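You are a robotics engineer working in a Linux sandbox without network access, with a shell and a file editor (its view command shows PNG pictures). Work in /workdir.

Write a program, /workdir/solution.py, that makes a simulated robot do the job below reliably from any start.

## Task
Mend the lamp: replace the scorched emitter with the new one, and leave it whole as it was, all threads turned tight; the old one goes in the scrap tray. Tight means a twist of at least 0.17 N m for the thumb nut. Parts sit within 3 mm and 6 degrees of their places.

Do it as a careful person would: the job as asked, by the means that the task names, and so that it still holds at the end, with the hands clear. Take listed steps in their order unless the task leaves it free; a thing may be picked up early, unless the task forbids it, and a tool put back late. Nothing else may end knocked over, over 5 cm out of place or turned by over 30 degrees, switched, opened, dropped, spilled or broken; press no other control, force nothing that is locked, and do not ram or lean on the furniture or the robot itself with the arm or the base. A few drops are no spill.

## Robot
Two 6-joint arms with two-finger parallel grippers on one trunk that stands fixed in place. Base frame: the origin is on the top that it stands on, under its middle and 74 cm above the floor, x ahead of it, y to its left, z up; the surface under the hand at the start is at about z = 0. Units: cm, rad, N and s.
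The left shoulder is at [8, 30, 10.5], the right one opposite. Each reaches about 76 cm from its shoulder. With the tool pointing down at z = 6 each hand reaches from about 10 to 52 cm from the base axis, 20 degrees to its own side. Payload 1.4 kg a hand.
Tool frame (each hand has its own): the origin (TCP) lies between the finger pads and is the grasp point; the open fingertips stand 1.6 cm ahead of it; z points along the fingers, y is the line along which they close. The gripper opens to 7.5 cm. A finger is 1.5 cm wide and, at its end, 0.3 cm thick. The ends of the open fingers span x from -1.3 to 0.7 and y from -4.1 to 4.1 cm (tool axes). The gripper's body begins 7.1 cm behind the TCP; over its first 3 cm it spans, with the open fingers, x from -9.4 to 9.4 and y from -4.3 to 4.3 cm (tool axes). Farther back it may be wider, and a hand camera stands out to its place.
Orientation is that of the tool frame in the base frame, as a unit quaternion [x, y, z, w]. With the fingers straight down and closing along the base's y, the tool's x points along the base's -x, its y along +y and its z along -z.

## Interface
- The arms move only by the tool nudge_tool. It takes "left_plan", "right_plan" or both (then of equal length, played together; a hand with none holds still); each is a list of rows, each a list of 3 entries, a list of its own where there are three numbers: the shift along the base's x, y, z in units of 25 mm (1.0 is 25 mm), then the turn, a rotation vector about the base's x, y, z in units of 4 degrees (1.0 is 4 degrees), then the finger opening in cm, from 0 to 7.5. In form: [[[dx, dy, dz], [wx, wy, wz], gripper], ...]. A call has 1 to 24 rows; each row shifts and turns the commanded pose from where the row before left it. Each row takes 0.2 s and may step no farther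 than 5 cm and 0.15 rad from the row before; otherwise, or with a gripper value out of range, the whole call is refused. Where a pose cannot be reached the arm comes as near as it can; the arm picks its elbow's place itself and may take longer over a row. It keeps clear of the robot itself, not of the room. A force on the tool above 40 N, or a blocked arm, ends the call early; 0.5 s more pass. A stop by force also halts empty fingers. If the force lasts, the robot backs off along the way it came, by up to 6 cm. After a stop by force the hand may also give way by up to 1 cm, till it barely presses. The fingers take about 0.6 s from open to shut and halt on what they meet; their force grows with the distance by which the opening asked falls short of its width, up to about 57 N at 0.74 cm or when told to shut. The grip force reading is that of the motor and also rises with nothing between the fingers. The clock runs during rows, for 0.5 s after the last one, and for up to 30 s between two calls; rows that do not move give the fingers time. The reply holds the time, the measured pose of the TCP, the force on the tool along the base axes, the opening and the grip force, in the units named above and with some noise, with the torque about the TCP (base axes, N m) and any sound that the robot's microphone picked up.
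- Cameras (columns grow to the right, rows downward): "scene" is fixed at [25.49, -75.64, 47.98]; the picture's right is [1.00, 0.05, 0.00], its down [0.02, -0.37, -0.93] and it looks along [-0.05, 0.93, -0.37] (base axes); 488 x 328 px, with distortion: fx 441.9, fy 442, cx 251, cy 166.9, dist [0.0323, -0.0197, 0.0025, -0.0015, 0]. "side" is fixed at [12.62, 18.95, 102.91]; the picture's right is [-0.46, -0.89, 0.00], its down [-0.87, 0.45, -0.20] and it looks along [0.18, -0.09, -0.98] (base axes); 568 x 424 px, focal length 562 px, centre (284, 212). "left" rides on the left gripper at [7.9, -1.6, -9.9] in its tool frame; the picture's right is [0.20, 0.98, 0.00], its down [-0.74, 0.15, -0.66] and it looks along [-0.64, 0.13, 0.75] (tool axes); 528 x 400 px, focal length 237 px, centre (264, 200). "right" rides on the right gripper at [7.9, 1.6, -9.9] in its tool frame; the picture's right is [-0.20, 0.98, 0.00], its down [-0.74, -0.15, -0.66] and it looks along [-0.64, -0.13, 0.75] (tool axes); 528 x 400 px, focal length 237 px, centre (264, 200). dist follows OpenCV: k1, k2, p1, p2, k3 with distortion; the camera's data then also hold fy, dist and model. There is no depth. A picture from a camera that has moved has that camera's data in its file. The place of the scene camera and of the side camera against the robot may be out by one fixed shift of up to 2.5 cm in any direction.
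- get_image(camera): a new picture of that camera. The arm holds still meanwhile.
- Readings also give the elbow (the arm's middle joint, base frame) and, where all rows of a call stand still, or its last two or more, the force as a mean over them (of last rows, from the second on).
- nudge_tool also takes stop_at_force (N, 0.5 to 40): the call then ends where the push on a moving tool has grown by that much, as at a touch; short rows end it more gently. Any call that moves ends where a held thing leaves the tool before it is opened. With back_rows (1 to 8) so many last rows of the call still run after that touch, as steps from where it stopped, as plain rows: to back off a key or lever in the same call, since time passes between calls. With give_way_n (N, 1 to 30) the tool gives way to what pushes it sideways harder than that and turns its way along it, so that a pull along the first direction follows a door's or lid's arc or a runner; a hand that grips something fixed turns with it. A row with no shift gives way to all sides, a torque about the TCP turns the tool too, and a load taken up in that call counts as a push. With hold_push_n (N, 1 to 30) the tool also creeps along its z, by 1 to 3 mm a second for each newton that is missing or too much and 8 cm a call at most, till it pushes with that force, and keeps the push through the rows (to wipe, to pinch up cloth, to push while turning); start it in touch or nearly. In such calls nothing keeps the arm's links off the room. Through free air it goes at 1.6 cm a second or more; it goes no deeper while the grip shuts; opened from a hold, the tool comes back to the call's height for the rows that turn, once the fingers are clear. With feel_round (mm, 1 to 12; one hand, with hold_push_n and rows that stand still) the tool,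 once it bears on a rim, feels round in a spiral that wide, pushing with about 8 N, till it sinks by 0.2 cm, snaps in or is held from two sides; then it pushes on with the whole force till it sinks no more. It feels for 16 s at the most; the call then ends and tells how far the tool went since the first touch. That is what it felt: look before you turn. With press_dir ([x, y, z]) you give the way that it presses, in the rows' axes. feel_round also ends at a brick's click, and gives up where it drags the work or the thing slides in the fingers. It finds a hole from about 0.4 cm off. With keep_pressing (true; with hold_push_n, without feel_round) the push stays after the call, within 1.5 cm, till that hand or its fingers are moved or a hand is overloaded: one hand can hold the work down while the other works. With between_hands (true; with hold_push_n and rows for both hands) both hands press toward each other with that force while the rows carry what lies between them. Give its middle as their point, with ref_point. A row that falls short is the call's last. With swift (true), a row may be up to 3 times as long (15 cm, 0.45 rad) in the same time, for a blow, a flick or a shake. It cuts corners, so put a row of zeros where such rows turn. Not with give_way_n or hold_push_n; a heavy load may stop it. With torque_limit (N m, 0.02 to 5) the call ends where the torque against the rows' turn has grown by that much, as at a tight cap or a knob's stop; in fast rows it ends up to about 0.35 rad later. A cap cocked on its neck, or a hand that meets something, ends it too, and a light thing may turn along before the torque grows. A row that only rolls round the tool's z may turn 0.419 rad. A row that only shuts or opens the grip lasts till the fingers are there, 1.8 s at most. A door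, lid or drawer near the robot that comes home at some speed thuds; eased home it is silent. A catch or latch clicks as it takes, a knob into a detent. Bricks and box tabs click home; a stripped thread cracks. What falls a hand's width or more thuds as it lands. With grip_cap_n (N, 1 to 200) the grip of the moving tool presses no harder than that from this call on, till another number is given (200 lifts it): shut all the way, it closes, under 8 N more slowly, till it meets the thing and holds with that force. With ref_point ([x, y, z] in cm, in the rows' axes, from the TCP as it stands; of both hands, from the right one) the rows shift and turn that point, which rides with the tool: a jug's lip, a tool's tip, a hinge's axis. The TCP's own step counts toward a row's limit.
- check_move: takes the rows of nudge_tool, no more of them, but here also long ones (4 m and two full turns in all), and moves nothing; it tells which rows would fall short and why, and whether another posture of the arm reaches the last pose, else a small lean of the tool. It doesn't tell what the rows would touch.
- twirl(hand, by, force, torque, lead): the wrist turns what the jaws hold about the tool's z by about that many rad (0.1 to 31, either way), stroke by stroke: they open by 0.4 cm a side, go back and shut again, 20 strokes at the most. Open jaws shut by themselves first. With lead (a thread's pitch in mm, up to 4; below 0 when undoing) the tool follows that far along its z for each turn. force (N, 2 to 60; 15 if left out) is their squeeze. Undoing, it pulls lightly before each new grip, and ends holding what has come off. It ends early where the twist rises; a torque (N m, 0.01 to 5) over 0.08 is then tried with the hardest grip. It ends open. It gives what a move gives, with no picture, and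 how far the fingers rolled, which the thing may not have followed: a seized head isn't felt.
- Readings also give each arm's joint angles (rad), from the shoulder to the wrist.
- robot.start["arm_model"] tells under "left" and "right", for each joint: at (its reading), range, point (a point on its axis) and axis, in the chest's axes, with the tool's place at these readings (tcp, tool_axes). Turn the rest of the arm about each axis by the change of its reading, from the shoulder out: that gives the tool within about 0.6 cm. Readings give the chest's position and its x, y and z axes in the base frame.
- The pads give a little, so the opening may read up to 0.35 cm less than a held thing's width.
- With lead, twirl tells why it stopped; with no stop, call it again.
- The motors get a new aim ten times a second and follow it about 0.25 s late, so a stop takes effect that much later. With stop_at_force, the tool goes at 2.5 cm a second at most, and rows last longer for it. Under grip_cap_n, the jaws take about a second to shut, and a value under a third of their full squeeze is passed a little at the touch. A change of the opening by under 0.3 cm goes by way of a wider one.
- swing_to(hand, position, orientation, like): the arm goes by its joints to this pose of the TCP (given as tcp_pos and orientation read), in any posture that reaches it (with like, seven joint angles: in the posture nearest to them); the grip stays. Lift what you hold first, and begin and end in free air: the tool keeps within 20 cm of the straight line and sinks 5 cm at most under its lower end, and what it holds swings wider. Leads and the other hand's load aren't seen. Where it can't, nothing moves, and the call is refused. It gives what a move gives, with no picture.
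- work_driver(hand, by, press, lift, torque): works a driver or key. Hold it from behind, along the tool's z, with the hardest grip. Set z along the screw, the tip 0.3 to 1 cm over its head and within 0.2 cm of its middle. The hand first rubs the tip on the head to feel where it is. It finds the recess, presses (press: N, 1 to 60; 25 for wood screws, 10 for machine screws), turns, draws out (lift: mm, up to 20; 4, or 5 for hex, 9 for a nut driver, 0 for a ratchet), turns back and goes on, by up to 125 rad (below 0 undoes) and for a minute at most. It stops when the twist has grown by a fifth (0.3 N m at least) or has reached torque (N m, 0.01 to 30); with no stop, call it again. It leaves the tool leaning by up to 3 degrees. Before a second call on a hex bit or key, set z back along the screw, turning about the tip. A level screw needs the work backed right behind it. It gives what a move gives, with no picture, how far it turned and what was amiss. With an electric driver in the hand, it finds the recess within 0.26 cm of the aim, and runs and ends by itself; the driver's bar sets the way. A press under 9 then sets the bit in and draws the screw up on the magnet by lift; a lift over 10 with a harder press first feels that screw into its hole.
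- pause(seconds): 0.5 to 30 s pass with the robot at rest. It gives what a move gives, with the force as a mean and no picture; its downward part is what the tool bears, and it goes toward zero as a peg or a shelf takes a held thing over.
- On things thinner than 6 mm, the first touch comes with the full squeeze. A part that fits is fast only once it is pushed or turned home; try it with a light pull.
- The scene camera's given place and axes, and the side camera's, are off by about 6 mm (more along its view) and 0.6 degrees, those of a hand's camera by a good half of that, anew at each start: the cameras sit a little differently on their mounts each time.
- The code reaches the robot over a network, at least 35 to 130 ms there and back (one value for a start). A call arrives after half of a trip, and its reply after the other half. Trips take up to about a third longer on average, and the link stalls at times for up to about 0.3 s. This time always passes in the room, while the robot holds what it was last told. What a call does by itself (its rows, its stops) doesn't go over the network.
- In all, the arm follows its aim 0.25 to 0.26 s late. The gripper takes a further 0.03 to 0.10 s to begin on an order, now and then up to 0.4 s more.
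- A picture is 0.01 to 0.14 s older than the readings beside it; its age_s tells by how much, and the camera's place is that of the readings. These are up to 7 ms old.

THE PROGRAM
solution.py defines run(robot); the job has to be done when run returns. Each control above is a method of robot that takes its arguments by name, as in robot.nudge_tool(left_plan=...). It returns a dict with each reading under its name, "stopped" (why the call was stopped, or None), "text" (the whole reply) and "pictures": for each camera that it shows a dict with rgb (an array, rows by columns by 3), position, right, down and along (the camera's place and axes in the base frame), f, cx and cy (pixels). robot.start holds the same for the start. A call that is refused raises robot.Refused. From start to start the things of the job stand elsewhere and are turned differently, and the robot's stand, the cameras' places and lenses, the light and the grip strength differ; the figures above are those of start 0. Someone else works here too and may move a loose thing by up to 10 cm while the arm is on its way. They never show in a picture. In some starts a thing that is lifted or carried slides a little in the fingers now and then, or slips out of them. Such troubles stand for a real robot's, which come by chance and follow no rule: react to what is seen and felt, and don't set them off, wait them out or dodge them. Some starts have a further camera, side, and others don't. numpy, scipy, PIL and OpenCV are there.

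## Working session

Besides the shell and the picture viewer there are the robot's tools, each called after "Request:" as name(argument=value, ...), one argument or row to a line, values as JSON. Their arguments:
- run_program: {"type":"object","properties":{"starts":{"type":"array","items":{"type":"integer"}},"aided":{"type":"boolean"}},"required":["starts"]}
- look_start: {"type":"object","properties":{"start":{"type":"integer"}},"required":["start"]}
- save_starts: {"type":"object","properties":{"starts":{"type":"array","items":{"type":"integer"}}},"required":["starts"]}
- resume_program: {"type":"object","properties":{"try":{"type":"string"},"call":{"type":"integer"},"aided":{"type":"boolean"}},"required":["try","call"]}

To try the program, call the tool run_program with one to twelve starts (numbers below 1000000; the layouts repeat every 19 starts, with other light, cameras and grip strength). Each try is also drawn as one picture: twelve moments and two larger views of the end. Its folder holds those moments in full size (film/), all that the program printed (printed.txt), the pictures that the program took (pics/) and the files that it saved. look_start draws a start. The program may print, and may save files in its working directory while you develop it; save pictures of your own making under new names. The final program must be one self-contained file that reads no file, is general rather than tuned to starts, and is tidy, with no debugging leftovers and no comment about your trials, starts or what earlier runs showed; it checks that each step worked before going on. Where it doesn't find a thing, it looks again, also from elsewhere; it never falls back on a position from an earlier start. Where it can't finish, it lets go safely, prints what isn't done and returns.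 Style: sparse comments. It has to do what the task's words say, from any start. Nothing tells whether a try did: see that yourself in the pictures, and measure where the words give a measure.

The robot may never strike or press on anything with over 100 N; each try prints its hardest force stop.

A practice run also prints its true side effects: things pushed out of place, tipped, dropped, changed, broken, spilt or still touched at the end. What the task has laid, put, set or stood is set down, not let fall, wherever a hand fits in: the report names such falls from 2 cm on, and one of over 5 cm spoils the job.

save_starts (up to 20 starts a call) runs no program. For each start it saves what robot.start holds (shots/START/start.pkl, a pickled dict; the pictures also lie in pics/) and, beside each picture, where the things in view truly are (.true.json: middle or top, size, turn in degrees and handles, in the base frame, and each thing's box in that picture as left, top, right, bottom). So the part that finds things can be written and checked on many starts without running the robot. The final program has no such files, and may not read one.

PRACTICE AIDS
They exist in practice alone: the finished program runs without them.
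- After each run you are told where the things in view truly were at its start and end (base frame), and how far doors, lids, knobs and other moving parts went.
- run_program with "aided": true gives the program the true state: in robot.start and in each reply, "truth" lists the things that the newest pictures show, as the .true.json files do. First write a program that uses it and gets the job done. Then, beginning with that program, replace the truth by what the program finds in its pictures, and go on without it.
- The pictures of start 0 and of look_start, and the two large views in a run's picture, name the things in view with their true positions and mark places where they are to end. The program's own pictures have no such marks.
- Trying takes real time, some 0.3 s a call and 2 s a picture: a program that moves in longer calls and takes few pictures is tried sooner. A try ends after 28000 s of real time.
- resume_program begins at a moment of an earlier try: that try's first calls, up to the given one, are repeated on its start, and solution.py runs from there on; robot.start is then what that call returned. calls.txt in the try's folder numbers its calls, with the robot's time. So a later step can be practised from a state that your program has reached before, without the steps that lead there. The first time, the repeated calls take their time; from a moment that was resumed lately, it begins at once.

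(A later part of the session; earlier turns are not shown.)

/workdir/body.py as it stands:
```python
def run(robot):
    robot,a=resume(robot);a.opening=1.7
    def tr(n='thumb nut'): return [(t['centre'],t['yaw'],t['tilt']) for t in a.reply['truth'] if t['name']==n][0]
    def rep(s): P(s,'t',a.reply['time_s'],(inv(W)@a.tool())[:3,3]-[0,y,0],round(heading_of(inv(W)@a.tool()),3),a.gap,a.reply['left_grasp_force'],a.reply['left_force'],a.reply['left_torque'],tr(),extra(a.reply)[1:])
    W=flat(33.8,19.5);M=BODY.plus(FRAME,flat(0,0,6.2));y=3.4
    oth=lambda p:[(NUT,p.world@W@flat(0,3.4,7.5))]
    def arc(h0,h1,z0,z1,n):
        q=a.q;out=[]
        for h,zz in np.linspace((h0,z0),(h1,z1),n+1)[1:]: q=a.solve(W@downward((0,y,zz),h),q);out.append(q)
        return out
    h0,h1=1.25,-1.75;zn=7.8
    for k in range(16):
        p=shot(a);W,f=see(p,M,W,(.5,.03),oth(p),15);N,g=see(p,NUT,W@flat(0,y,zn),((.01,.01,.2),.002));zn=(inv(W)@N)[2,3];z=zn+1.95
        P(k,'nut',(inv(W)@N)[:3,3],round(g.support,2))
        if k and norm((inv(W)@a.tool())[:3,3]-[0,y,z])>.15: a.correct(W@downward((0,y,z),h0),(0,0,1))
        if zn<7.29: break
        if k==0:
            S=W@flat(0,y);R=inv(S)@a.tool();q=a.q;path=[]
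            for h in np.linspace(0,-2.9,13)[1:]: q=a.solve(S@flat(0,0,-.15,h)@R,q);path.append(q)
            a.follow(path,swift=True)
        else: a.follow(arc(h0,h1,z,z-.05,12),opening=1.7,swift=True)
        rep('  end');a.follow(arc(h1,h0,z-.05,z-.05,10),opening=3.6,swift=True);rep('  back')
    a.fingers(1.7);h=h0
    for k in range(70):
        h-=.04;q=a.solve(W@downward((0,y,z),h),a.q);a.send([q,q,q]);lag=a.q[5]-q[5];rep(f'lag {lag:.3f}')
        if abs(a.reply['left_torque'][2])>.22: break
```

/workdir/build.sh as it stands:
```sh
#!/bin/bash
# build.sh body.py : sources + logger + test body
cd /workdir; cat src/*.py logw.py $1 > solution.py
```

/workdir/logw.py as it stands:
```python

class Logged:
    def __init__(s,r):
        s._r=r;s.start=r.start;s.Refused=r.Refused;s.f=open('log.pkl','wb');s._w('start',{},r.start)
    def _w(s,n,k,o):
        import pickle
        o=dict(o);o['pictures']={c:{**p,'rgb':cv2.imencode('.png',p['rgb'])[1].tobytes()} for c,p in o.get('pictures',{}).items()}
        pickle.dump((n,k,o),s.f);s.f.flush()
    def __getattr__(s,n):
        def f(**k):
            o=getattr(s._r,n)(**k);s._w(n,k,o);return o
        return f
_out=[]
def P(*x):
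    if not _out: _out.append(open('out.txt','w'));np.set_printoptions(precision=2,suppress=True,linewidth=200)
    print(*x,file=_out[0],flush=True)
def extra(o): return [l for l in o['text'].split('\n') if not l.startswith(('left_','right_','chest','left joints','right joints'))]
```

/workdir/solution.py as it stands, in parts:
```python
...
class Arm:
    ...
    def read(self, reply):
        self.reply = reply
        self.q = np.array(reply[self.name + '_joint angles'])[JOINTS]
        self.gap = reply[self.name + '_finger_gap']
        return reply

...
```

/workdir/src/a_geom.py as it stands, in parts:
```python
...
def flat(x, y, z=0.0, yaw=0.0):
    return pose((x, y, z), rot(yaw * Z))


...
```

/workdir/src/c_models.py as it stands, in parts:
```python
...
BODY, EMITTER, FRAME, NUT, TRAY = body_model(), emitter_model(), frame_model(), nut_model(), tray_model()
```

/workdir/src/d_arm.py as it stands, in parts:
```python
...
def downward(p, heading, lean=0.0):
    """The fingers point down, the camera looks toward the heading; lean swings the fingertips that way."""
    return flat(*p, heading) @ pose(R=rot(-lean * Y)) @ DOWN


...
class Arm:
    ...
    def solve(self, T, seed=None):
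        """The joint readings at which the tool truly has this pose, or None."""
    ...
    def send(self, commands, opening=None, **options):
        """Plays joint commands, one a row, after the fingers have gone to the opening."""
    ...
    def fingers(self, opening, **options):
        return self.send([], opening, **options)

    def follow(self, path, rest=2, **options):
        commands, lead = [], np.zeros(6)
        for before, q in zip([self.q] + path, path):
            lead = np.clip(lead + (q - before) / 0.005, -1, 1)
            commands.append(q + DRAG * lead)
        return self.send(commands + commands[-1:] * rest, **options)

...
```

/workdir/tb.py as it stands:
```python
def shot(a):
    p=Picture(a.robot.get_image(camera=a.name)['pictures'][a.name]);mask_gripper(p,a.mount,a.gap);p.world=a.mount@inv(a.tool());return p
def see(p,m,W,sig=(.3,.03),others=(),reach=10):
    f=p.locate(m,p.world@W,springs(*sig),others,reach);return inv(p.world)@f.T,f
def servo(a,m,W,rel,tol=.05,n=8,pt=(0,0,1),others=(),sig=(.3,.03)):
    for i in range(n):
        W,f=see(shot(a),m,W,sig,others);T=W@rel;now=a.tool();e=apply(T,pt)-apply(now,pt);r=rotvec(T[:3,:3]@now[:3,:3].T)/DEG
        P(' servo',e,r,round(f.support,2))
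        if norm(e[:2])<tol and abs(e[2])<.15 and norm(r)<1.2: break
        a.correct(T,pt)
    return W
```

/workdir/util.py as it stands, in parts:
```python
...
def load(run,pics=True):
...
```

```bash
cd /workdir; cat runs/015*/out.txt | cut -c1-220 | tail -n +2 | grep -v back;  tail -2 runs/015*/calls.txt
```

```text
0 nut [-0.    3.4   7.63] 0.12
  end t 914.7 [ 0.11 -0.19  8.85] -1.703 1.71 0.0 [2.7, -0.7, 0.4] [0.05, 0.02, 0.06] ([26.3, 36.0, 0.8], 134.0, 180) []
1 nut [-0.    3.4   7.73] 0.11
  end t 922.3 [ 0.09 -0.15  9.73] -1.751 1.71 0.0 [4.4, 0.1, 0.5] [-0.02, 0.02, 0.0] ([26.3, 36.0, 0.8], 134.0, 180) []
2 nut [0.   3.4  7.76] 0.08
  end t 929.9 [ 0.   -0.1   9.83] -1.746 1.71 0.0 [3.6, -0.2, 1.9] [-0.02, 0.09, 0.05] ([26.3, 36.0, 0.8], 134.0, 180) []
3 nut [0.   3.4  7.85] 0.1
  end t 939.1 [ 0.12 -0.1   9.9 ] -1.745 1.71 0.2 [5.0, -1.0, 1.9] [0.0, 0.06, 0.02] ([26.3, 36.0, 0.8], 134.0, 180) []
4 nut [-0.    3.4   7.81] 0.1
  end t 948.4 [ 0.04 -0.1   9.86] -1.743 1.71 0.0 [3.3, -0.2, 1.8] [-0.06, 0.08, 0.05] ([26.3, 36.0, 0.8], 134.0, 180) []
5 nut [0.01 3.4  7.75] 0.11
  end t 957.1 [ 0.04 -0.12  9.82] -1.746 1.71 0.1 [2.9, -1.0, 1.0] [-0.07, 0.06, -0.01] ([26.3, 36.0, 0.8], 134.0, 180) []
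6 nut [0.01 3.4  7.79] 0.1
  end t 966.0 [ 0.07 -0.03  9.85] -1.744 1.71 0.0 [3.3, -0.4, 1.0] [-0.03, 0.03, 0.05] ([26.3, 36.0, 0.8], 134.0, 180) []
7 nut [0.01 3.4  7.82] 0.11
  end t 973.5 [ 0.08 -0.02  9.87] -1.747 1.71 0.1 [3.9, -1.1, 1.1] [0.01, 0.04, 0.06] ([26.3, 36.0, 0.8], 134.0, 180) []
8 nut [0.01 3.4  7.89] 0.1
  end t 980.9 [ 0.05 -0.02  9.99] -1.741 1.71 0.1 [3.1, -1.0, 1.6] [-0.03, 0.06, 0.05] ([26.3, 36.0, 0.8], 134.0, 180) []
9 nut [-0.   3.4  7.8] 0.09
  end t 989.8 [ 0.08 -0.08  9.9 ] -1.745 1.71 0.0 [3.6, -0.6, 0.9] [-0.01, 0.1, 0.02] ([26.3, 36.0, 0.8], 134.0, 180) []
10 nut [0.   3.4  7.86] 0.11
  end t 997.4 [ 0.08 -0.02  9.97] -1.742 1.71 0.1 [3.8, -1.3, 1.1] [-0.04, 0.09, 0.03] ([26.3, 36.0, 0.8], 134.0, 180) []
11 nut [0.   3.4  7.87] 0.11
  end t 1006.9 [ 0.   -0.13  9.98] -1.746 1.71 0.1 [3.7, -0.6, 0.5] [-0.04, 0.04, 0.04] ([26.3, 36.0, 0.8], 134.0, 180) []
12 nut [0.   3.4  7.68] 0.1
  end t 1016.1 [-0.07 -0.03  9.76] -1.746 1.71 0.1 [1.6, 0.2, 1.1] [-0.01, 0.04, 0.05] ([26.3, 36.0, 0.8], 134.0, 180) []
13 nut [0.   3.4  7.72] 0.11
  end t 1023.8 [-0.02 -0.11  9.8 ] -1.746 1.71 0.0 [3.2, -0.2, 1.3] [0.0, 0.05, 0.01] ([26.3, 36.0, 0.8], 134.0, 180) []
14 nut [-0.    3.4   7.79] 0.12
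  end t 1031.3 [ 0.04 -0.1   9.89] -1.745 1.71 0.1 [2.7, -0.9, 1.0] [-0.04, 0.08, 0.05] ([26.3, 36.0, 0.8], 134.0, 180) []
15 nut [-0.01  3.4   7.8 ] 0.09
  end t 1038.9 [0.07 0.06 9.98] -1.743 1.71 0.1 [3.2, -0.3, 1.2] [0.0, 0.08, 0.06] ([26.3, 36.0, 0.8], 134.0, 180) []
lag 0.009 t 1044.7 [-0.   -0.    9.82] 1.222 1.71 0.0 [-2.0, -0.3, -0.9] [0.0, -0.05, 0.04] ([26.3, 36.0, 0.8], 134.0, 180) []
lag 0.012 t 1045.9 [-0.21  0.03  9.81] 1.185 1.71 0.0 [-3.3, 0.0, -2.0] [-0.02, -0.05, 0.04] ([26.3, 36.0, 0.8], 134.0, 180) []
lag 0.012 t 1047.2 [-0.37  0.07  9.76] 1.147 1.71 0.0 [-4.2, 0.3, -1.8] [0.0, -0.04, 0.03] ([26.3, 36.0, 0.8], 134.0, 180) []
lag 0.013 t 1048.4 [-0.19  0.14  9.75] 1.11 1.71 0.0 [-3.2, 0.6, -1.1] [0.02, 0.0, 0.03] ([26.3, 36.0, 0.8], 134.0, 180) []
lag 0.013 t 1049.7 [-0.27  0.13  9.71] 1.069 1.71 0.1 [-3.0, 1.3, -2.1] [-0.06, -0.05, 0.03] ([26.3, 36.0, 0.8], 134.0, 180) []
lag 0.018 t 1050.9 [-0.21  0.12  9.74] 1.035 1.71 0.1 [-3.7, 0.8, -2.5] [-0.02, -0.03, 0.06] ([26.3, 36.0, 0.8], 134.0, 180) []
lag 0.020 t 1052.1 [-0.27  0.    9.75] 0.992 1.71 0.1 [-3.3, 0.5, -1.8] [-0.06, -0.05, 0.06] ([26.3, 36.0, 0.8], 134.0, 180) []
lag 0.013 t 1053.4 [-0.29  0.1   9.78] 0.948 1.71 0.1 [-3.3, 0.4, -1.8] [-0.04, -0.04, 0.06] ([26.3, 36.0, 0.8], 134.0, 180) []
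lag 0.021 t 1054.6 [-0.23  0.07  9.81] 0.916 1.71 0.0 [-4.3, 0.7, -1.7] [-0.04, -0.01, 0.06] ([26.3, 36.0, 0.8], 134.0, 180) []
lag 0.017 t 1055.8 [-0.16  0.05  9.77] 0.871 1.71 0.1 [-2.9, 0.9, -0.6] [-0.05, -0.02, 0.03] ([26.3, 36.0, 0.8], 134.0, 180) []
lag 0.015 t 1057.1 [-0.22  0.06  9.86] 0.83 1.71 0.1 [-3.8, 0.0, -2.0] [-0.03, -0.02, 0.05] ([26.3, 36.0, 0.8], 134.0, 180) []
lag 0.017 t 1058.3 [-0.13  0.03  9.85] 0.791 1.71 0.0 [-3.4, 0.8, -1.0] [-0.05, -0.03, 0.05] ([26.3, 36.0, 0.8], 134.0, 180) []
lag 0.015 t 1059.6 [-0.27  0.07  9.79] 0.75 1.71 0.2 [-3.7, 0.9, -1.5] [0.0, -0.02, 0.03] ([26.3, 36.0, 0.8], 134.0, 180) []
lag 0.014 t 1060.8 [-0.25  0.06  9.79] 0.709 1.71 0.1 [-3.4, 0.6, -1.5] [-0.04, -0.01, 0.05] ([26.3, 36.0, 0.8], 134.0, 180) []
lag 0.020 t 1062.3 [-0.19  0.05  9.87] 0.676 1.71 0.0 [-3.4, 0.9, -2.1] [-0.01, -0.02, 0.05] ([26.3, 36.0, 0.8], 134.0, 180) []
lag 0.014 t 1063.5 [-0.22 -0.01  9.89] 0.627 1.71 0.1 [-4.3, 1.0, -2.4] [-0.04, -0.04, 0.03] ([26.3, 36.0, 0.8], 134.0, 180) []
lag 0.019 t 1064.8 [-0.19  0.09  9.84] 0.596 1.71 0.2 [-3.5, 1.5, -1.9] [-0.04, -0.06, 0.05] ([26.3, 36.0, 0.8], 134.0, 180) []
lag 0.018 t 1066.0 [-0.24  0.07  9.91] 0.554 1.71 0.1 [-2.9, 1.2, -2.3] [-0.01, -0.02, 0.06] ([26.3, 36.0, 0.8], 134.0, 180) []
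lag 0.017 t 1067.2 [-0.23  0.03  9.83] 0.512 1.71 0.1 [-2.1, 1.1, -2.2] [0.0, -0.04, 0.05] ([26.3, 36.0, 0.8], 134.0, 180) []
lag 0.013 t 1068.5 [-0.17  0.02  9.89] 0.466 1.71 0.0 [-3.4, 1.2, -2.5] [-0.02, -0.03, 0.05] ([26.3, 36.0, 0.8], 134.0, 180) []
lag 0.016 t 1069.7 [-0.15  0.05  9.81] 0.432 1.71 0.0 [-3.6, 1.8, -1.2] [-0.04, 0.01, 0.05] ([26.3, 36.0, 0.8], 134.0, 180) []
lag 0.012 t 1071.0 [-0.18  0.14  9.85] 0.39 1.71 0.0 [-3.4, 1.4, -2.0] [-0.01, -0.04, 0.06] ([26.3, 36.0, 0.8], 134.0, 180) []
lag 0.017 t 1072.2 [-0.14  0.05  9.87] 0.353 1.71 0.1 [-4.1, 1.4, -2.3] [0.0, -0.05, 0.0] ([26.3, 36.0, 0.8], 134.0, 180) []
lag 0.016 t 1073.5 [-0.13  0.04  9.91] 0.311 1.71 0.0 [-3.6, 1.6, -1.3] [-0.04, -0.03, 0.01] ([26.3, 36.0, 0.8], 134.0, 180) []
lag 0.016 t 1074.7 [-0.19  0.02  9.81] 0.271 1.71 0.1 [-3.2, 1.1, -1.0] [-0.02, -0.02, 0.04] ([26.3, 36.0, 0.8], 134.0, 180) []
lag 0.014 t 1075.9 [-0.24  0.15  9.81] 0.233 1.71 0.1 [-3.6, 0.9, -1.0] [-0.01, 0.0, 0.02] ([26.3, 36.0, 0.8], 134.0, 180) []
lag 0.013 t 1077.2 [-0.26  0.13  9.82] 0.191 1.71 0.0 [-4.3, 1.8, -1.6] [-0.03, -0.03, 0.01] ([26.3, 36.0, 0.8], 134.0, 180) []
lag 0.018 t 1078.4 [-0.27  0.03  9.83] 0.153 1.71 0.1 [-4.6, 1.9, -2.6] [-0.05, -0.05, 0.0] ([26.3, 36.0, 0.8], 134.0, 180) []
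lag 0.013 t 1079.7 [-0.27  0.08  9.81] 0.109 1.71 0.1 [-4.1, 1.7, -1.5] [0.0, -0.01, 0.03] ([26.3, 36.0, 0.8], 134.0, 180) []
lag 0.014 t 1080.9 [-0.26  0.08  9.85] 0.071 1.71 0.0 [-3.8, 1.5, -1.8] [-0.03, -0.03, 0.02] ([26.3, 36.0, 0.8], 134.0, 180) []
lag 0.017 t 1082.2 [-0.18  0.06  9.74] 0.034 1.71 0.1 [-3.4, 1.2, -2.3] [-0.02, -0.05, 0.06] ([26.3, 36.0, 0.8], 134.0, 180) []
lag 0.010 t 1083.4 [-0.17  0.09  9.77] -0.013 1.71 0.0 [-3.2, 1.3, -2.0] [-0.04, -0.02, 0.05] ([26.3, 36.0, 0.8], 134.0, 180) []
lag 0.017 t 1084.6 [-0.21  0.05  9.77] -0.047 1.71 0.0 [-4.2, 0.9, -1.9] [-0.02, -0.01, 0.02] ([26.3, 36.0, 0.8], 134.0, 180) []
lag 0.016 t 1085.9 [-0.25  0.01  9.76] -0.089 1.71 0.1 [-2.7, 1.5, -2.2] [-0.04, -0.06, 0.03] ([26.3, 36.0, 0.8], 134.0, 180) []
lag 0.011 t 1087.1 [-0.21  0.15  9.78] -0.13 1.71 0.1 [-4.6, 1.6, -2.5] [-0.05, -0.06, 0.02] ([26.3, 36.0, 0.8], 134.0, 180) []
lag 0.017 t 1088.3 [-0.24  0.09  9.78] -0.166 1.71 0.0 [-3.2, 1.9, -1.7] [-0.07, -0.02, 0.07] ([26.3, 36.0, 0.8], 134.0, 180) []
lag 0.012 t 1089.6 [-0.25  0.09  9.77] -0.211 1.71 0.1 [-3.5, 1.1, -1.2] [-0.01, 0.01, 0.04] ([26.3, 36.0, 0.8], 134.0, 180) []
lag 0.014 t 1090.8 [-0.2   0.08  9.81] -0.249 1.71 0.2 [-1.7, 1.2, -1.3] [-0.03, -0.06, 0.03] ([26.3, 36.0, 0.8], 134.0, 180) []
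lag 0.010 t 1092.1 [-0.17  0.19  9.81] -0.289 1.71 0.1 [-1.6, 0.7, -1.4] [-0.05, -0.02, 0.06] ([26.3, 36.0, 0.8], 134.0, 180) []
lag 0.010 t 1093.3 [-0.18  0.11  9.8 ] -0.332 1.71 0.0 [-1.9, 0.7, -0.6] [-0.03, -0.04, 0.04] ([26.3, 36.0, 0.8], 134.0, 180) []
lag 0.015 t 1094.6 [-0.18  0.07  9.8 ] -0.368 1.71 0.0 [-3.0, 1.3, -0.2] [-0.05, -0.04, 0.04] ([26.3, 36.0, 0.8], 134.0, 180) []
lag 0.011 t 1095.8 [-0.09  0.13  9.83] -0.409 1.71 0.1 [-2.1, 1.0, -0.5] [-0.05, -0.07, 0.05] ([26.3, 36.0, 0.8], 134.0, 180) []
lag 0.009 t 1097.1 [-0.07  0.08  9.83] -0.453 1.71 0.1 [-2.8, 0.4, -1.5] [-0.06, 0.0, 0.04] ([26.3, 36.0, 0.8], 134.0, 180) []
lag 0.018 t 1098.3 [-0.06  0.05  9.83] -0.484 1.71 0.0 [-1.0, 1.4, -0.6] [-0.03, 0.01, 0.05] ([26.3, 36.0, 0.8], 134.0, 180) []
lag 0.012 t 1099.5 [0.   0.09 9.82] -0.528 1.71 0.2 [-2.6, 1.0, -0.2] [-0.02, -0.03, 0.04] ([26.3, 36.0, 0.8], 134.0, 180) []
lag 0.012 t 1100.8 [0.03 0.03 9.82] -0.57 1.71 0.0 [-1.1, 0.3, -0.7] [-0.04, 0.0, 0.04] ([26.3, 36.0, 0.8], 134.0, 180) []
lag 0.012 t 1102.0 [0.09 0.07 9.81] -0.608 1.71 0.0 [-1.2, 0.6, -0.4] [-0.05, -0.05, 0.08] ([26.3, 36.0, 0.8], 134.0, 180) []
lag 0.012 t 1103.3 [ 0.12 -0.06  9.81] -0.652 1.71 0.0 [0.9, 0.4, 0.4] [-0.08, -0.05, 0.04] ([26.3, 36.0, 0.8], 134.0, 180) []
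lag 0.014 t 1104.5 [0.21 0.06 9.81] -0.685 1.71 0.0 [0.8, -0.3, 0.7] [-0.01, 0.04, 0.05] ([26.3, 36.0, 0.8], 134.0, 180) []
lag 0.012 t 1105.8 [ 0.26 -0.01  9.83] -0.729 1.71 0.1 [1.5, -1.1, 0.3] [-0.05, -0.04, 0.01] ([26.3, 36.0, 0.8], 134.0, 180) []
lag 0.012 t 1107.0 [ 0.32 -0.1   9.83] -0.771 1.71 0.0 [2.0, -0.6, 0.9] [-0.01, -0.01, 0.05] ([26.3, 36.0, 0.8], 134.0, 180) []
lag 0.011 t 1108.3 [ 0.42 -0.04  9.82] -0.809 1.71 0.0 [3.6, 0.0, 0.7] [-0.03, 0.0, 0.05] ([26.3, 36.0, 0.8], 134.0, 180) []
lag 0.012 t 1109.5 [ 0.5  -0.03  9.82] -0.846 1.71 0.1 [4.5, -0.7, 0.6] [-0.03, 0.0, 0.06] ([26.3, 36.0, 0.8], 134.0, 180) []
lag 0.012 t 1110.8 [ 0.44 -0.08  9.71] -0.889 1.71 0.0 [4.2, -0.2, 0.5] [-0.02, 0.0, 0.03] ([26.3, 36.0, 0.8], 134.0, 180) []
lag 0.008 t 1112.0 [ 0.48 -0.06  9.67] -0.932 1.71 0.0 [3.1, 0.6, -0.5] [-0.03, -0.02, 0.05] ([26.3, 36.0, 0.8], 134.0, 180) []
lag 0.011 t 1113.2 [ 0.51 -0.1   9.67] -0.97 1.71 0.0 [3.6, 0.2, 1.2] [-0.04, -0.01, 0.05] ([26.3, 36.0, 0.8], 134.0, 180) []
lag 0.011 t 1114.5 [ 0.38 -0.14  9.61] -1.012 1.71 0.0 [3.6, -0.2, 1.4] [-0.01, -0.03, 0.01] ([26.3, 36.0, 0.8], 134.0, 180) []
lag 0.016 t 1115.7 [ 0.41 -0.1   9.59] -1.045 1.71 0.1 [3.9, -0.1, 0.6] [-0.03, -0.01, 0.06] ([26.3, 36.0, 0.8], 134.0, 180) []
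lag 0.015 t 1117.0 [ 0.4  -0.18  9.61] -1.089 1.71 0.1 [4.0, 0.0, 0.4] [-0.05, 0.0, 0.04] ([26.3, 36.0, 0.8], 134.0, 180) []
lag 0.013 t 1118.2 [ 0.37 -0.07  9.59] -1.128 1.71 0.0 [3.9, -1.3, 1.0] [-0.04, 0.01, 0.03] ([26.3, 36.0, 0.8], 134.0, 180) []
lag 0.009 t 1119.5 [ 0.39 -0.14  9.6 ] -1.174 1.71 0.0 [3.7, -0.6, 0.5] [-0.05, 0.02, 0.03] ([26.3, 36.0, 0.8], 134.0, 180) []
lag 0.012 t 1120.7 [ 0.32 -0.04  9.56] -1.208 1.71 0.0 [3.3, -1.1, 1.8] [-0.06, 0.01, 0.07] ([26.3, 36.0, 0.8], 134.0, 180) []
lag 0.008 t 1121.9 [0.23 0.05 9.71] -1.251 1.71 0.1 [3.8, -0.7, 0.8] [0.02, 0.03, 0.05] ([26.3, 36.0, 0.8], 134.0, 180) []
lag 0.011 t 1123.2 [ 0.32 -0.1   9.71] -1.291 1.71 0.1 [3.0, -1.2, 0.5] [-0.06, 0.02, 0.03] ([26.3, 36.0, 0.8], 134.0, 180) []
lag 0.017 t 1124.4 [ 0.3  -0.13  9.62] -1.326 1.71 0.1 [4.3, -1.2, 0.9] [-0.02, -0.01, 0.03] ([26.3, 36.0, 0.8], 134.0, 180) []
lag 0.012 t 1125.7 [0.21 0.01 9.74] -1.368 1.71 0.0 [3.3, -0.8, 1.2] [-0.03, 0.04, 0.07] ([26.3, 36.0, 0.8], 134.0, 180) []
lag 0.014 t 1126.9 [ 0.31 -0.09  9.74] -1.408 1.71 0.0 [4.0, -0.3, 0.9] [-0.08, -0.03, 0.04] ([26.3, 36.0, 0.8], 134.0, 180) []
lag 0.011 t 1128.2 [ 0.41 -0.1   9.69] -1.45 1.71 0.1 [3.7, -0.5, 1.1] [-0.03, 0.0, 0.04] ([26.3, 36.0, 0.8], 134.0, 180) []
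lag 0.006 t 1129.4 [0.31 0.03 9.71] -1.492 1.71 0.0 [3.6, -0.8, 1.1] [0.0, 0.01, 0.06] ([26.3, 36.0, 0.8], 134.0, 180) []
lag 0.009 t 1130.7 [ 0.19 -0.07  9.72] -1.534 1.71 0.0 [3.6, -1.3, 0.2] [0.04, 0.0, 0.04] ([26.3, 36.0, 0.8], 134.0, 180) []
718 1129.4 s nudge_tool
719 1130.7 s nudge_tool
```

```bash
cd /workdir; python3 - <<'E'
from dev import *
L=load(15)
for n,k,o in L[:4]:
    print(n,o.get('time_s'),o.get('left_tcp_pos'),o.get('left_finger_gap'),[(t['name'],t['centre'],t['yaw'],t['tilt']) for t in o['truth'] if t['name'] in('thumb nut','window frame')])
L=load(14,False)
for n,k,o in L[-2:]: print(n,o.get('time_s'),o.get('left_tcp_pos'),o.get('left_finger_gap'))
E
diff <(cut -d' ' -f1,2,4- runs/014*/calls.txt) <(head -591 runs/015*/calls.txt | cut -d' ' -f1,2,4-) | head -8;  paste <(sed -n '565,591p' runs/014*/calls.txt) <(sed -n '565,591p' runs/015*/calls.txt)
```

```text
start 910.0 [33.78, 22.76, 8.86] 1.71 [('window frame', [33.8, 19.5, 6.7], -90.0, 1), ('thumb nut', [26.3, 36.0, 0.8], 134.0, 180), ('thumb nut', [25.5, 26.3, 0.8], -136.0, 0)]
get_image None None None [('window frame', [33.8, 19.5, 6.7], -90.0, 1), ('thumb nut', [26.3, 36.0, 0.8], 134.0, 180), ('thumb nut', [25.5, 26.3, 0.8], -136.0, 0)]
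swing_to 911.0 [33.78, 22.72, 8.9] 1.71 [('window frame', [33.8, 19.5, 6.7], -90.0, 1), ('thumb nut', [26.3, 36.0, 0.8], 134.0, 180), ('thumb nut', [25.5, 26.3, 0.8], -136.0, 0)]
get_image None None None [('window frame', [33.8, 19.5, 6.7], -90.0, 1), ('thumb nut', [26.3, 36.0, 0.8], 134.0, 180), ('thumb nut', [25.5, 26.3, 0.8], -136.0, 0)]
nudge_tool 909.5 [33.93, 22.93, 9.65] 2.27
get_image None None None
575,591c575,591
< 575 894.8 nudge_tool
< 576 897.8 nudge_tool
< 577 897.9 get_image
< 578 899.5 nudge_tool
< 579 899.6 get_image
< 580 901.4 nudge_tool
< 581 901.5 get_image
565 885.5 s nudge_tool	565 885.5 s nudge_tool
566 885.6 s get_image	566 885.6 s get_image
567 887.0 s nudge_tool	567 887.0 s nudge_tool
568 887.1 s get_image	568 887.1 s get_image
569 888.9 s nudge_tool	569 888.9 s nudge_tool
570 889.0 s get_image	570 889.0 s get_image
571 890.9 s nudge_tool	571 890.9 s nudge_tool
572 891.1 s get_image	572 891.1 s get_image
573 892.7 s nudge_tool	573 892.7 s nudge_tool
574 892.8 s get_image	574 892.8 s get_image
575 894.8 s nudge_tool	575 895.2 s nudge_tool
576 897.8 s nudge_tool	576 898.2 s nudge_tool
577 897.9 s get_image	577 898.3 s get_image
578 899.5 s nudge_tool	578 900.0 s nudge_tool
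579 899.6 s get_image	579 900.1 s get_image
580 901.4 s nudge_tool	580 901.8 s nudge_tool
581 901.5 s get_image	581 902.0 s get_image
582 902.9 s nudge_tool	582 903.3 s nudge_tool
583 903.0 s get_image	583 903.5 s get_image
584 904.5 s nudge_tool	584 904.9 s nudge_tool
585 904.7 s get_image	585 905.1 s get_image
586 906.0 s nudge_tool	586 906.5 s nudge_tool
587 906.2 s get_image	587 906.6 s get_image
588 907.5 s nudge_tool	588 908.0 s nudge_tool
589 907.7 s get_image	589 908.1 s get_image
590 909.5 s nudge_tool	590 909.9 s nudge_tool
591 909.6 s get_image	591 910.0 s get_image
```

```bash
cd /workdir; grep -n " 873\.[0-9] s" runs/014*/calls.txt; python3 - <<'E'
s=open('runs/014_start106/solution.py').read();s=s[s.index('def run(robot)'):]
i=s.index('    # new emitter');j=s.index("    H=pick('thumb nut'")
b=open('body.py').read().split('\n',2)[2]
b=b.replace("        if zn<7.29: break\n","        if g.support<.3: return\n        if zn<7.27: break\n").replace("rep('  back')","")
open('body.py','w').write(s[:i]+s[j:]+b)
E
cat tb.py r106.py body.py > b2.py; ./build.sh b2.py
```

```text
554:554 873.5 s nudge_tool
555:555 873.7 s get_image
```

Request:
resume_program(
  try="014_start106",
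  call=554,
  aided=true,
)

```text
start 106: the program ran to its end; ended at 1122 s after 160 calls; force stops 0; side effects: lamp nut0 is still touched; picture: runs/016_start106/film.png
truly, at the start (base frame, cm): new emitter middle [39.0, 28.8, 0.6], turned 58.0 degrees; window frame middle [33.8, 19.5, 6.7], turned -90.0 degrees; thumb nut middle [33.8, 22.9, 7.9], turned -90.0 degrees; thumb nut middle [33.8, 16.1, 7.9], turned -90.0 degrees; scorched emitter middle [33.8, 19.5, 5.6], turned -90.0 degrees; lamp scrap top [34.8, -9.5, 0.4], turned -90.0 degrees; dosing tip middle [40.8, -35.3, 2.6], turned -90.0 degrees; dosing tip middle [40.8, -39.5, 2.6], turned -90.0 degrees; check valve middle [30.8, -34.5, 1.5], turned -90.0 degrees; tip board middle [40.8, -39.5, 0.9], turned -90.0 degrees; check valve middle [31.4, -39.5, 1.5], turned -90.0 degrees; dosing tip middle [40.8, -43.7, 2.6], turned -90.0 degrees; check valve middle [30.8, -44.5, 1.5], turned -90.0 degrees; scrap tray middle [34.8, -9.5, 1.5], turned -90.0 degrees; leaflet middle [64.6, 17.8, 13.3], turned -82.0 degrees; leaflet middle [62.7, -62.5, 13.3], turned -90.0 degrees
truly, at the end (base frame, cm): new emitter middle [33.8, 19.5, 5.6], turned -90.0 degrees; window frame middle [33.7, 19.5, 7.0], turned -90.0 degrees; thumb nut middle [33.8, 22.9, 7.8], turned -71.0 degrees; thumb nut middle [25.5, 26.3, 0.8], turned -136.0 degrees; scorched emitter middle [30.3, 4.4, 0.6], turned -91.0 degrees; lamp scrap top [34.8, -9.5, 0.4], turned -90.0 degrees; dosing tip middle [40.8, -35.3, 2.6], turned -90.0 degrees; dosing tip middle [40.8, -39.5, 2.6], turned -90.0 degrees; check valve middle [30.8, -34.5, 1.5], turned -90.0 degrees; tip board middle [40.8, -39.5, 0.9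], turned -90.0 degrees; check valve middle [31.4, -39.5, 1.5], turned -90.0 degrees; dosing tip middle [40.8, -43.7, 2.6], turned -90.0 degrees; check valve middle [30.8, -44.5, 1.5], turned -90.0 degrees; scrap tray middle [34.8, -9.5, 1.5], turned -90.0 degrees; leaflet middle [64.6, 17.8, 13.3], turned -82.0 degrees; leaflet middle [62.7, -62.5, 13.3], turned -90.0 degrees
```

```bash
cd /workdir; cat runs/016*/out.txt | cut -c1-150 | tail -n +2 | grep -v "servo\|^\[\[" | head -50;  echo; grep lag runs/016*/out.txt | cut -c1-150 | tail -14; tail -2 runs/016*/calls.txt
```

```text
at [-0.09  0.02  0.13 -0.   -0.01  0.  ]
grip t 893.7 [26.14 32.04  1.74] 2.27 [-0.9, 0.9, 3.7] [([26.1, 32.2, 0.8], -120.0, 0), ([25.5, 26.3, 0.8], -136.0, 0)] []
H [-0.15 -0.    0.17 -0.01  0.03  0.  ] 0.7617392624988814
lift t 895.7 [26.02 32.12 11.78] 2.27 [0.4, -0.3, -2.5] [([25.9, 32.2, 10.7], -120.0, 0), ([25.5, 26.3, 0.8], -136.0, 0)] []
  err [0.02 0.24 1.45] [ 1.29  2.33 -0.59] 0.71 0.75 [-2.9, 1.0, -2.6] [([33.8, 23.1, 10.0], -52.0, 3), ([25.5, 26.3, 0.8], -136.0, 0)] []
  err [0.09 0.04 0.81] [ 0.42 -0.48  0.14] 0.71 0.82 [3.4, -0.3, 1.4] [([33.8, 22.9, 9.3], -51.0, 2), ([25.5, 26.3, 0.8], -136.0, 0)] []
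  err [0.01 0.03 0.66] [-0.16  0.14  0.18] 0.72 0.81 [0.5, -0.6, 0.4] [([33.8, 22.9, 9.2], -51.0, 1), ([25.5, 26.3, 0.8], -136.0, 0)] []
  err [ 0.03 -0.02  0.15] [ 0.42  0.12 -0.2 ] 0.74 0.82 [0.5, -0.8, -1.0] [([33.8, 22.9, 8.6], -51.0, 2), ([25.5, 26.3, 0.8], -136.0, 0)] []
sink
  err [ 0.03 -0.02  0.09] [-1.52  0.87 -0.15] 0.78 0.83 [-2.0, 0.5, 1.5] [([33.8, 22.9, 8.5], -51.0, 0), ([25.5, 26.3, 0.8], -136.0, 0)] []
0 nut [0.02 3.4  7.9 ] 0.73
  end t 909.8 [-0.16 -0.14  9.56] -1.688 2.27 52.8 [2.5, 0.2, 0.9] [-0.15, -0.37, 0.06] ([33.8, 22.9, 8.5], 143.0, 0) []
1 nut [0.04 3.4  7.84] 0.66
  end t 918.9 [-0.07 -0.03  9.62] -1.738 2.24 42.0 [4.3, -1.3, 0.5] [-0.01, -0.06, 0.02] ([33.8, 22.9, 8.5], -26.0, 0) []
2 nut [0.01 3.4  7.89] 0.77
  end t 928.0 [-0.12 -0.08  9.63] -1.726 2.24 52.8 [0.3, -0.3, -0.7] [-0.11, -0.58, 0.07] ([33.8, 22.9, 8.4], 162.0, 0) []
3 nut [0.03 3.4  7.74] 0.68
  end t 937.3 [-0.06 -0.04  9.59] -1.729 2.27 52.7 [2.2, 0.3, 1.0] [-0.26, -0.19, 0.08] ([33.8, 22.9, 8.4], -9.0, 0) []
4 nut [0.03 3.4  7.72] 0.69
  end t 946.1 [-0.12 -0.07  9.51] -1.732 2.24 53.5 [2.1, -0.1, -0.1] [-0.14, -0.16, 0.08] ([33.8, 22.9, 8.3], -179.0, 0) []
5 nut [0.04 3.4  7.65] 0.73
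  end t 955.1 [-0.07 -0.02  9.42] -1.731 2.24 52.8 [2.1, -1.4, 0.5] [-0.15, -0.27, 0.06] ([33.8, 22.9, 8.3], 11.0, 0) []
6 nut [0.01 3.41 7.68] 0.75
  end t 964.1 [-0.17 -0.06  9.41] -1.732 2.27 52.6 [0.6, -1.3, 0.1] [-0.03, -0.49, 0.08] ([33.8, 22.9, 8.2], -159.0, 0) []
7 nut [0.02 3.4  7.54] 0.72
  end t 973.3 [-0.08 -0.14  9.39] -1.736 2.24 52.8 [1.7, -0.5, -0.3] [-0.16, -0.27, 0.05] ([33.8, 22.9, 8.2], 31.0, 0) []
8 nut [0.01 3.41 7.57] 0.73
  end t 982.5 [-0.15 -0.14  9.39] -1.729 2.24 52.6 [0.2, -0.7, 0.7] [-0.13, -0.42, 0.11] ([33.8, 22.9, 8.1], -140.0, 0) []
9 nut [0.03 3.4  7.46] 0.67
  end t 991.5 [-0.08 -0.05  9.26] -1.734 2.27 52.7 [1.3, -0.3, 0.4] [-0.22, -0.35, 0.09] ([33.8, 22.9, 8.1], 50.0, 0) []
10 nut [0.01 3.4  7.45] 0.72
  end t 1000.7 [-0.15 -0.12  9.21] -1.738 2.24 52.4 [2.1, -0.4, -0.1] [-0.12, -0.28, 0.07] ([33.8, 22.9, 8.0], -119.0, 0) []
11 nut [0.03 3.4  7.39] 0.72
  end t 1009.5 [-0.08 -0.01  9.13] -1.735 2.24 53.7 [1.6, 0.2, 0.3] [-0.14, -0.24, 0.04] ([33.8, 22.9, 8.0], 70.0, 0) []
12 nut [0.01 3.4  7.37] 0.72
  end t 1018.5 [-0.15 -0.11  9.12] -1.733 2.27 52.6 [1.4, -1.1, -1.0] [-0.1, -0.5, 0.08] ([33.8, 22.9, 7.9], -100.0, 0) []
13 nut [0.02 3.4  7.31] 0.76
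  end t 1027.4 [-0.15 -0.36  9.06] -1.729 2.24 52.8 [2.8, -2.0, 1.7] [-0.03, -0.39, 0.17] ([33.8, 22.9, 7.9], 90.0, 0) []
14 nut [0.04 3.39 7.11] 0.7
lag 0.034 t 1035.8 [ 0.07 -0.08  9.05] 1.244 2.24 53.2 [0.2, -0.7, -0.4] [0.21, 0.46, 0.06] ([33.8, 22.9, 7.9], 90.0, 0) []
lag 0.044 t 1037.0 [ 0.02 -0.07  9.04] 1.215 2.24 52.9 [0.8, -1.4, 0.4] [0.37, 0.72, 0.12] ([33.8, 22.9, 7.9], 88.0, 0) []
lag 0.042 t 1038.3 [-0.03 -0.08  9.02] 1.173 2.24 52.7 [-1.0, -2.1, 0.1] [0.24, 0.52, 0.06] ([33.8, 22.9, 7.9], 86.0, 0) []
lag 0.041 t 1039.5 [ 0.03 -0.1   9.  ] 1.132 2.24 52.4 [-0.7, -1.3, -0.3] [0.33, 0.55, 0.09] ([33.8, 22.9, 7.9], 83.0, 0) []
lag 0.038 t 1040.8 [-0.01 -0.11  9.03] 1.088 2.24 53.0 [-0.6, -1.7, -0.3] [0.36, 0.5, 0.09] ([33.8, 22.9, 7.9], 81.0, 0) []
lag 0.043 t 1042.0 [-0.02 -0.11  9.01] 1.054 2.24 53.1 [-2.1, -0.8, -0.1] [0.18, 0.51, 0.09] ([33.8, 22.9, 7.9], 79.0, 0) []
lag 0.038 t 1043.3 [-0.02 -0.09  8.99] 1.01 2.24 52.1 [-2.0, -1.4, -0.3] [0.25, 0.49, 0.12] ([33.8, 22.9, 7.9], 76.0, 0) []
lag 0.038 t 1044.5 [ 0.01 -0.1   9.01] 0.969 2.24 53.6 [-1.2, -0.9, -0.1] [0.24, 0.45, 0.09] ([33.8, 22.9, 7.9], 74.0, 0) []
lag 0.042 t 1045.8 [-0.03 -0.14  8.99] 0.933 2.24 53.4 [-1.2, -0.8, 0.4] [0.24, 0.46, 0.08] ([33.8, 22.9, 7.9], 72.0, 0) []
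lag 0.041 t 1047.0 [-0.   -0.14  9.01] 0.892 2.24 53.6 [-2.1, -1.2, 0.3] [0.28, 0.46, 0.09] ([33.8, 22.9, 7.9], 69.0, 0) []
lag 0.040 t 1048.2 [-0.03 -0.16  8.99] 0.85 2.24 53.3 [-0.6, -1.6, -0.4] [0.26, 0.46, 0.09] ([33.8, 22.9, 7.9], 66.0, 0) []

lag 0.025 t 1105.8 [-0.02 -0.19  8.84] -1.0 2.24 51.9 [2.7, -3.2, 0.4] [0.3, -0.06, 0.12] ([33.8, 22.9, 7.9], -41.0, 0) []
lag 0.029 t 1107.0 [-0.05 -0.27  8.85] -1.039 2.24 51.9 [2.5, -1.4, 0.5] [0.13, -0.08, 0.08] ([33.8, 22.9, 7.8], -43.0, 0) []
lag 0.026 t 1108.3 [-0.06 -0.26  8.87] -1.081 2.24 52.0 [3.3, -3.3, -0.7] [0.12, -0.07, 0.12] ([33.8, 22.9, 7.8], -46.0, 0) []
lag 0.030 t 1109.5 [-0.01 -0.26  8.88] -1.116 2.24 51.8 [4.9, -2.1, 0.8] [0.18, 0.04, 0.16] ([33.8, 22.9, 7.8], -48.0, 0) []
lag 0.031 t 1110.8 [-0.02 -0.26  8.89] -1.156 2.24 52.5 [3.3, -3.3, 0.6] [0.11, -0.01, 0.17] ([33.8, 22.9, 7.8], -50.0, 0) []
lag 0.030 t 1112.0 [-0.01 -0.24  8.88] -1.196 2.24 51.9 [3.9, -2.9, 1.3] [0.1, -0.01, 0.16] ([33.8, 22.9, 7.8], -52.0, 0) []
lag 0.029 t 1113.2 [-0.08 -0.28  8.86] -1.239 2.24 52.4 [3.8, -2.6, 1.0] [0.08, -0.01, 0.14] ([33.8, 22.9, 7.8], -55.0, 0) []
lag 0.026 t 1114.5 [-0.04 -0.27  8.84] -1.282 2.24 52.6 [3.8, -2.2, 0.9] [0.09, 0.0, 0.14] ([33.8, 22.9, 7.8], -57.0, 0) []
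lag 0.029 t 1115.7 [-0.04 -0.24  8.86] -1.317 2.24 51.9 [2.9, -2.3, 0.5] [0.1, -0.04, 0.16] ([33.8, 22.9, 7.8], -59.0, 0) []
lag 0.028 t 1117.0 [-0.03 -0.27  8.9 ] -1.358 2.24 52.3 [3.5, -2.6, 0.3] [0.13, -0.02, 0.13] ([33.8, 22.9, 7.8], -62.0, 0) []
lag 0.023 t 1118.2 [-0.05 -0.28  8.87] -1.404 2.24 52.4 [4.4, -2.8, 2.0] [0.12, 0.05, 0.15] ([33.8, 22.9, 7.8], -64.0, 0) []
lag 0.026 t 1119.5 [-0.05 -0.29  8.88] -1.442 2.2 52.0 [4.5, -3.3, 1.5] [0.19, 0.15, 0.14] ([33.8, 22.9, 7.8], -66.0, 0) []
lag 0.026 t 1120.7 [-0.06 -0.27  8.85] -1.481 2.2 52.2 [4.2, -3.0, 1.2] [0.16, 0.12, 0.15] ([33.8, 22.9, 7.8], -69.0, 0) []
lag 0.026 t 1121.9 [-0.09 -0.3   8.87] -1.523 2.2 52.6 [4.0, -2.3, 1.8] [0.1, 0.02, 0.13] ([33.8, 22.9, 7.8], -71.0, 0) []
713 1120.7 s nudge_tool
714 1121.9 s nudge_tool
```

```bash
cd /workdir; grep -n " 102[1-4]\.[0-9] s" runs/016*/calls.txt; python3 - <<'E'
s=open('body.py').read()
s=s.replace("flat(26.1,32.2,0,0),downward((0,0,1.95),0)","flat(25.5,26.3,0,1.2),downward((0,0,1.95),0)").replace("flat(0,3.4,7.8),H","flat(0,-3.4,7.8),H").replace(";y=3.4",";y=-3.4").replace("[(NUT,p.world@W@flat(0,3.4,7.5))]","[(NUT,p.world@W@flat(0,3.4,7.2)),(NUT,p.world@W@flat(0,-3.4,7.5))]")
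s=s.replace("zn<7.27","zn<7.29").replace("range(70)","range(37)").replace("h-=.04","h-=.08").replace(">.22",">.6")
i=s.index("    a.fingers(1.7);h=h0")
s=s[:i]+"""    for rnd in range(4):
      a.fingers(1.7);h=h0
      for k in range(37):
        h-=.08;q=a.solve(W@downward((0,y,z),h),a.q);a.send([q,q,q]);lag=a.q[5]-q[5];P(f'lag {lag:.3f}',a.reply['time_s'],round(h,2),a.reply['left_torque'],[(t['centre'][2],t['yaw'],t['tilt']) for t in a.reply['truth'] if t['name'] in('thumb nut','window frame')],extra(a.reply)[1:])
        if abs(a.reply['left_torque'][2])>1.2: return
      a.send([a.q]);a.follow(arc(h1,h0,z,z,10),opening=3.6,swift=True);z-=.04
"""
open('body.py','w').write(s)
E
cat tb.py r106.py body.py > b2.py; ./build.sh b2.py
```

```text
637:637 1022.0 s nudge_tool
638:638 1022.1 s get_image
639:639 1023.4 s nudge_tool
```

Request:
resume_program(
  try="016_start106",
  call=637,
  aided=true,
)

```text
start 106: the program ran to its end; ended at 1086 s after 68 calls; force stops 0; side effects: lamp window is still touched; picture: runs/017_start106/film.png
truly, at the start (base frame, cm): new emitter middle [39.0, 28.8, 0.6], turned 58.0 degrees; window frame middle [33.8, 19.5, 6.7], turned -90.0 degrees; thumb nut middle [33.8, 22.9, 7.9], turned -90.0 degrees; thumb nut middle [33.8, 16.1, 7.9], turned -90.0 degrees; scorched emitter middle [33.8, 19.5, 5.6], turned -90.0 degrees; lamp scrap top [34.8, -9.5, 0.4], turned -90.0 degrees; dosing tip middle [40.8, -35.3, 2.6], turned -90.0 degrees; dosing tip middle [40.8, -39.5, 2.6], turned -90.0 degrees; check valve middle [30.8, -34.5, 1.5], turned -90.0 degrees; tip board middle [40.8, -39.5, 0.9], turned -90.0 degrees; check valve middle [31.4, -39.5, 1.5], turned -90.0 degrees; dosing tip middle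 [40.8, -43.7, 2.6], turned -90.0 degrees; check valve middle [30.8, -44.5, 1.5], turned -90.0 degrees; scrap tray middle [34.8, -9.5, 1.5], turned -90.0 degrees; leaflet middle [64.6, 17.8, 13.3], turned -82.0 degrees; leaflet middle [62.7, -62.5, 13.3], turned -90.0 degrees
truly, at the end (base frame, cm): new emitter middle [33.8, 19.5, 5.6], turned -90.0 degrees; window frame middle [33.9, 19.5, 6.7], turned -90.0 degrees; thumb nut middle [18.8, 25.8, 0.8], turned 177.0 degrees; scorched emitter middle [30.3, 4.4, 0.6], turned -91.0 degrees; lamp scrap top [34.8, -9.5, 0.4], turned -90.0 degrees; dosing tip middle [40.8, -35.3, 2.6], turned -90.0 degrees; dosing tip middle [40.8, -39.5, 2.6], turned -90.0 degrees; check valve middle [30.8, -34.5, 1.5], turned -90.0 degrees; tip board middle [40.8, -39.5, 0.9], turned -90.0 degrees; check valve middle [31.4, -39.5, 1.5], turned -90.0 degrees; dosing tip middle [40.8, -43.7, 2.6], turned -90.0 degrees; check valve middle [30.8, -44.5, 1.5], turned -90.0 degrees; scrap tray middle [34.8, -9.5, 1.5], turned -90.0 degrees; leaflet middle [64.6, 17.8, 13.3], turned -82.0 degrees; leaflet middle [62.7, -62.5, 13.3], turned -90.0 degrees
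```

```bash
cd /workdir; cat runs/017*/out.txt | cut -c1-130 | tail -n +2 | grep -v "servo\|^\[\[\|lag\|  end" | head -50;  echo; grep lag runs/017*/out.txt | cut -c1-170 | awk 'NR%2==0 || !/\[\]$/' | head -80; tail -2 runs/017*/calls.txt
```

```text
at [ 0.11  0.61 -0.59 -0.   -0.    0.  ]
grip t 1044.0 [28.58 26.05  2.4 ] 1.65 [1.2, -0.7, 5.0] [([33.8, 22.9, 7.9], -100.0, 0), ([18.8, 25.8, 0.8], 177.0, 0)] []
H [ 0.27  0.44 -0.33  0.02 -0.    0.  ] 0.10905783597093108
lift t 1046.1 [28.39 25.98 12.54] 1.65 [-0.2, 0.3, -2.0] [([33.8, 22.9, 7.9], -100.0, 0), ([18.8, 25.8, 0.8], 177.0, 0)] []
  err [-0.31  0.76  1.03] [-0.78  0.51 -0.52] 0.4 0.78 [-3.5, 1.5, -2.3] [([33.8, 22.9, 7.9], -100.0, 0), ([18.8, 25.8, 0.8], 177.
  err [0.32 0.1  0.66] [ 1.43  0.08 -0.05] 0.25 0.79 [0.7, -0.7, -0.7] [([33.8, 22.9, 7.9], -100.0, 0), ([18.8, 25.8, 0.8], 177.0,
  err [-0.32  0.63  0.95] [-0.59  0.69  0.32] 0.44 0.77 [-1.3, -0.1, -0.4] [([33.8, 22.9, 7.9], -100.0, 0), ([18.8, 25.8, 0.8], 17
  err [-0.27  0.24  0.95] [-0.86 -1.23 -0.23] 0.35 0.78 [0.8, 0.5, -0.7] [([33.8, 22.9, 7.9], -100.0, 0), ([18.8, 25.8, 0.8], 177.
  err [-0.76 -1.09  0.41] [ 1.09  0.14 -0.28] 0.41 0.75 [-1.5, -0.5, -0.6] [([33.8, 22.9, 7.9], -100.0, 0), ([18.8, 25.8, 0.8], 17
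  err [-0.53 -0.38  1.34] [-0.66  2.52  0.08] 0.37 0.84 [-0.7, 0.4, 0.1] [([33.8, 22.9, 7.9], -100.0, 0), ([18.8, 25.8, 0.8], 177.
  err [0.11 0.26 1.03] [-1.48 -2.21  0.17] 0.43 0.81 [1.1, 0.6, 0.4] [([33.8, 22.9, 7.9], -100.0, 0), ([18.8, 25.8, 0.8], 177.0, 0
  err [0.1  0.49 0.52] [-0.45 -1.57 -0.17] 0.52 0.8 [-0.2, 0.1, -0.6] [([33.8, 22.9, 7.9], -100.0, 0), ([18.8, 25.8, 0.8], 177.0, 
  err [ 0.15 -0.18  0.91] [-1.58  0.3  -0.25] 0.46 0.75 [-0.7, -0.2, -0.1] [([33.8, 22.9, 7.9], -100.0, 0), ([18.8, 25.8, 0.8], 17
  err [0.08 0.05 0.59] [0.05 0.81 0.09] 0.44 0.75 [1.0, -0.3, 0.8] [([33.8, 22.9, 7.9], -100.0, 0), ([18.8, 25.8, 0.8], 177.0, 0)]
  err [-0.03 -0.17  0.66] [-0.6   2.35 -0.3 ] 0.43 0.79 [0.5, -1.0, -0.1] [([33.8, 22.9, 7.9], -100.0, 0), ([18.8, 25.8, 0.8], 177
  err [-0.02 -0.26  0.75] [-0.63  0.16 -0.08] 0.46 0.78 [0.8, 0.2, 0.6] [([33.8, 22.9, 7.9], -100.0, 0), ([18.8, 25.8, 0.8], 177.0
  err [-0.04 -0.2   0.7 ] [-1.29  0.41 -0.05] 0.47 0.77 [0.8, 0.0, 4.0] [([33.8, 22.9, 7.9], -100.0, 0), ([18.8, 25.8, 0.8], 177.0
  err [-0.06 -0.13  0.62] [-0.81 -0.07 -0.27] 0.42 0.77 [0.0, -0.5, 5.5] [([33.8, 22.9, 7.9], -100.0, 0), ([18.8, 25.8, 0.8], 177.
  err [-0.05 -0.08  0.59] [-0.4  -0.59 -0.15] 0.44 0.77 [-1.8, 0.4, 2.5] [([33.8, 22.9, 7.9], -100.0, 0), ([18.8, 25.8, 0.8], 177.
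  err [-0.02 -0.02  0.56] [ 0.26 -0.57 -0.15] 0.42 0.77 [1.6, -1.9, 3.5] [([33.8, 22.9, 7.9], -100.0, 0), ([18.8, 25.8, 0.8], 177.
  err [-0.05 -0.06  0.6 ] [-0.76  1.66  0.29] 0.42 0.78 [-1.0, 1.1, 1.9] [([33.8, 22.9, 7.9], -100.0, 0), ([18.8, 25.8, 0.8], 177.
  err [-0.07 -0.    0.51] [-0.24 -0.43  0.05] 0.44 0.76 [-1.0, -0.5, 1.5] [([33.8, 22.9, 7.9], -100.0, 0), ([18.8, 25.8, 0.8], 177
  err [-0.12  0.09  0.42] [-0.38  0.96  0.04] 0.46 0.77 [0.3, 0.5, 3.1] [([33.8, 22.9, 7.9], -100.0, 0), ([18.8, 25.8, 0.8], 177.0
  err [-0.12  0.09  0.41] [-0.56  0.91  0.29] 0.4 0.75 [-0.5, 0.3, 0.6] [([33.8, 22.9, 7.9], -100.0, 0), ([18.8, 25.8, 0.8], 177.0
sink
  err [-0.04  0.08  0.46] [ 0.44 -1.49  0.28] 0.43 0.75 [-2.6, 0.8, 1.4] [([33.8, 22.9, 7.9], -100.0, 0), ([18.8, 25.8, 0.8], 177.
0 nut [-0.01 -3.4   8.23] 0.26

704 1085.4 s get_image
705 1085.7 s get_image
```

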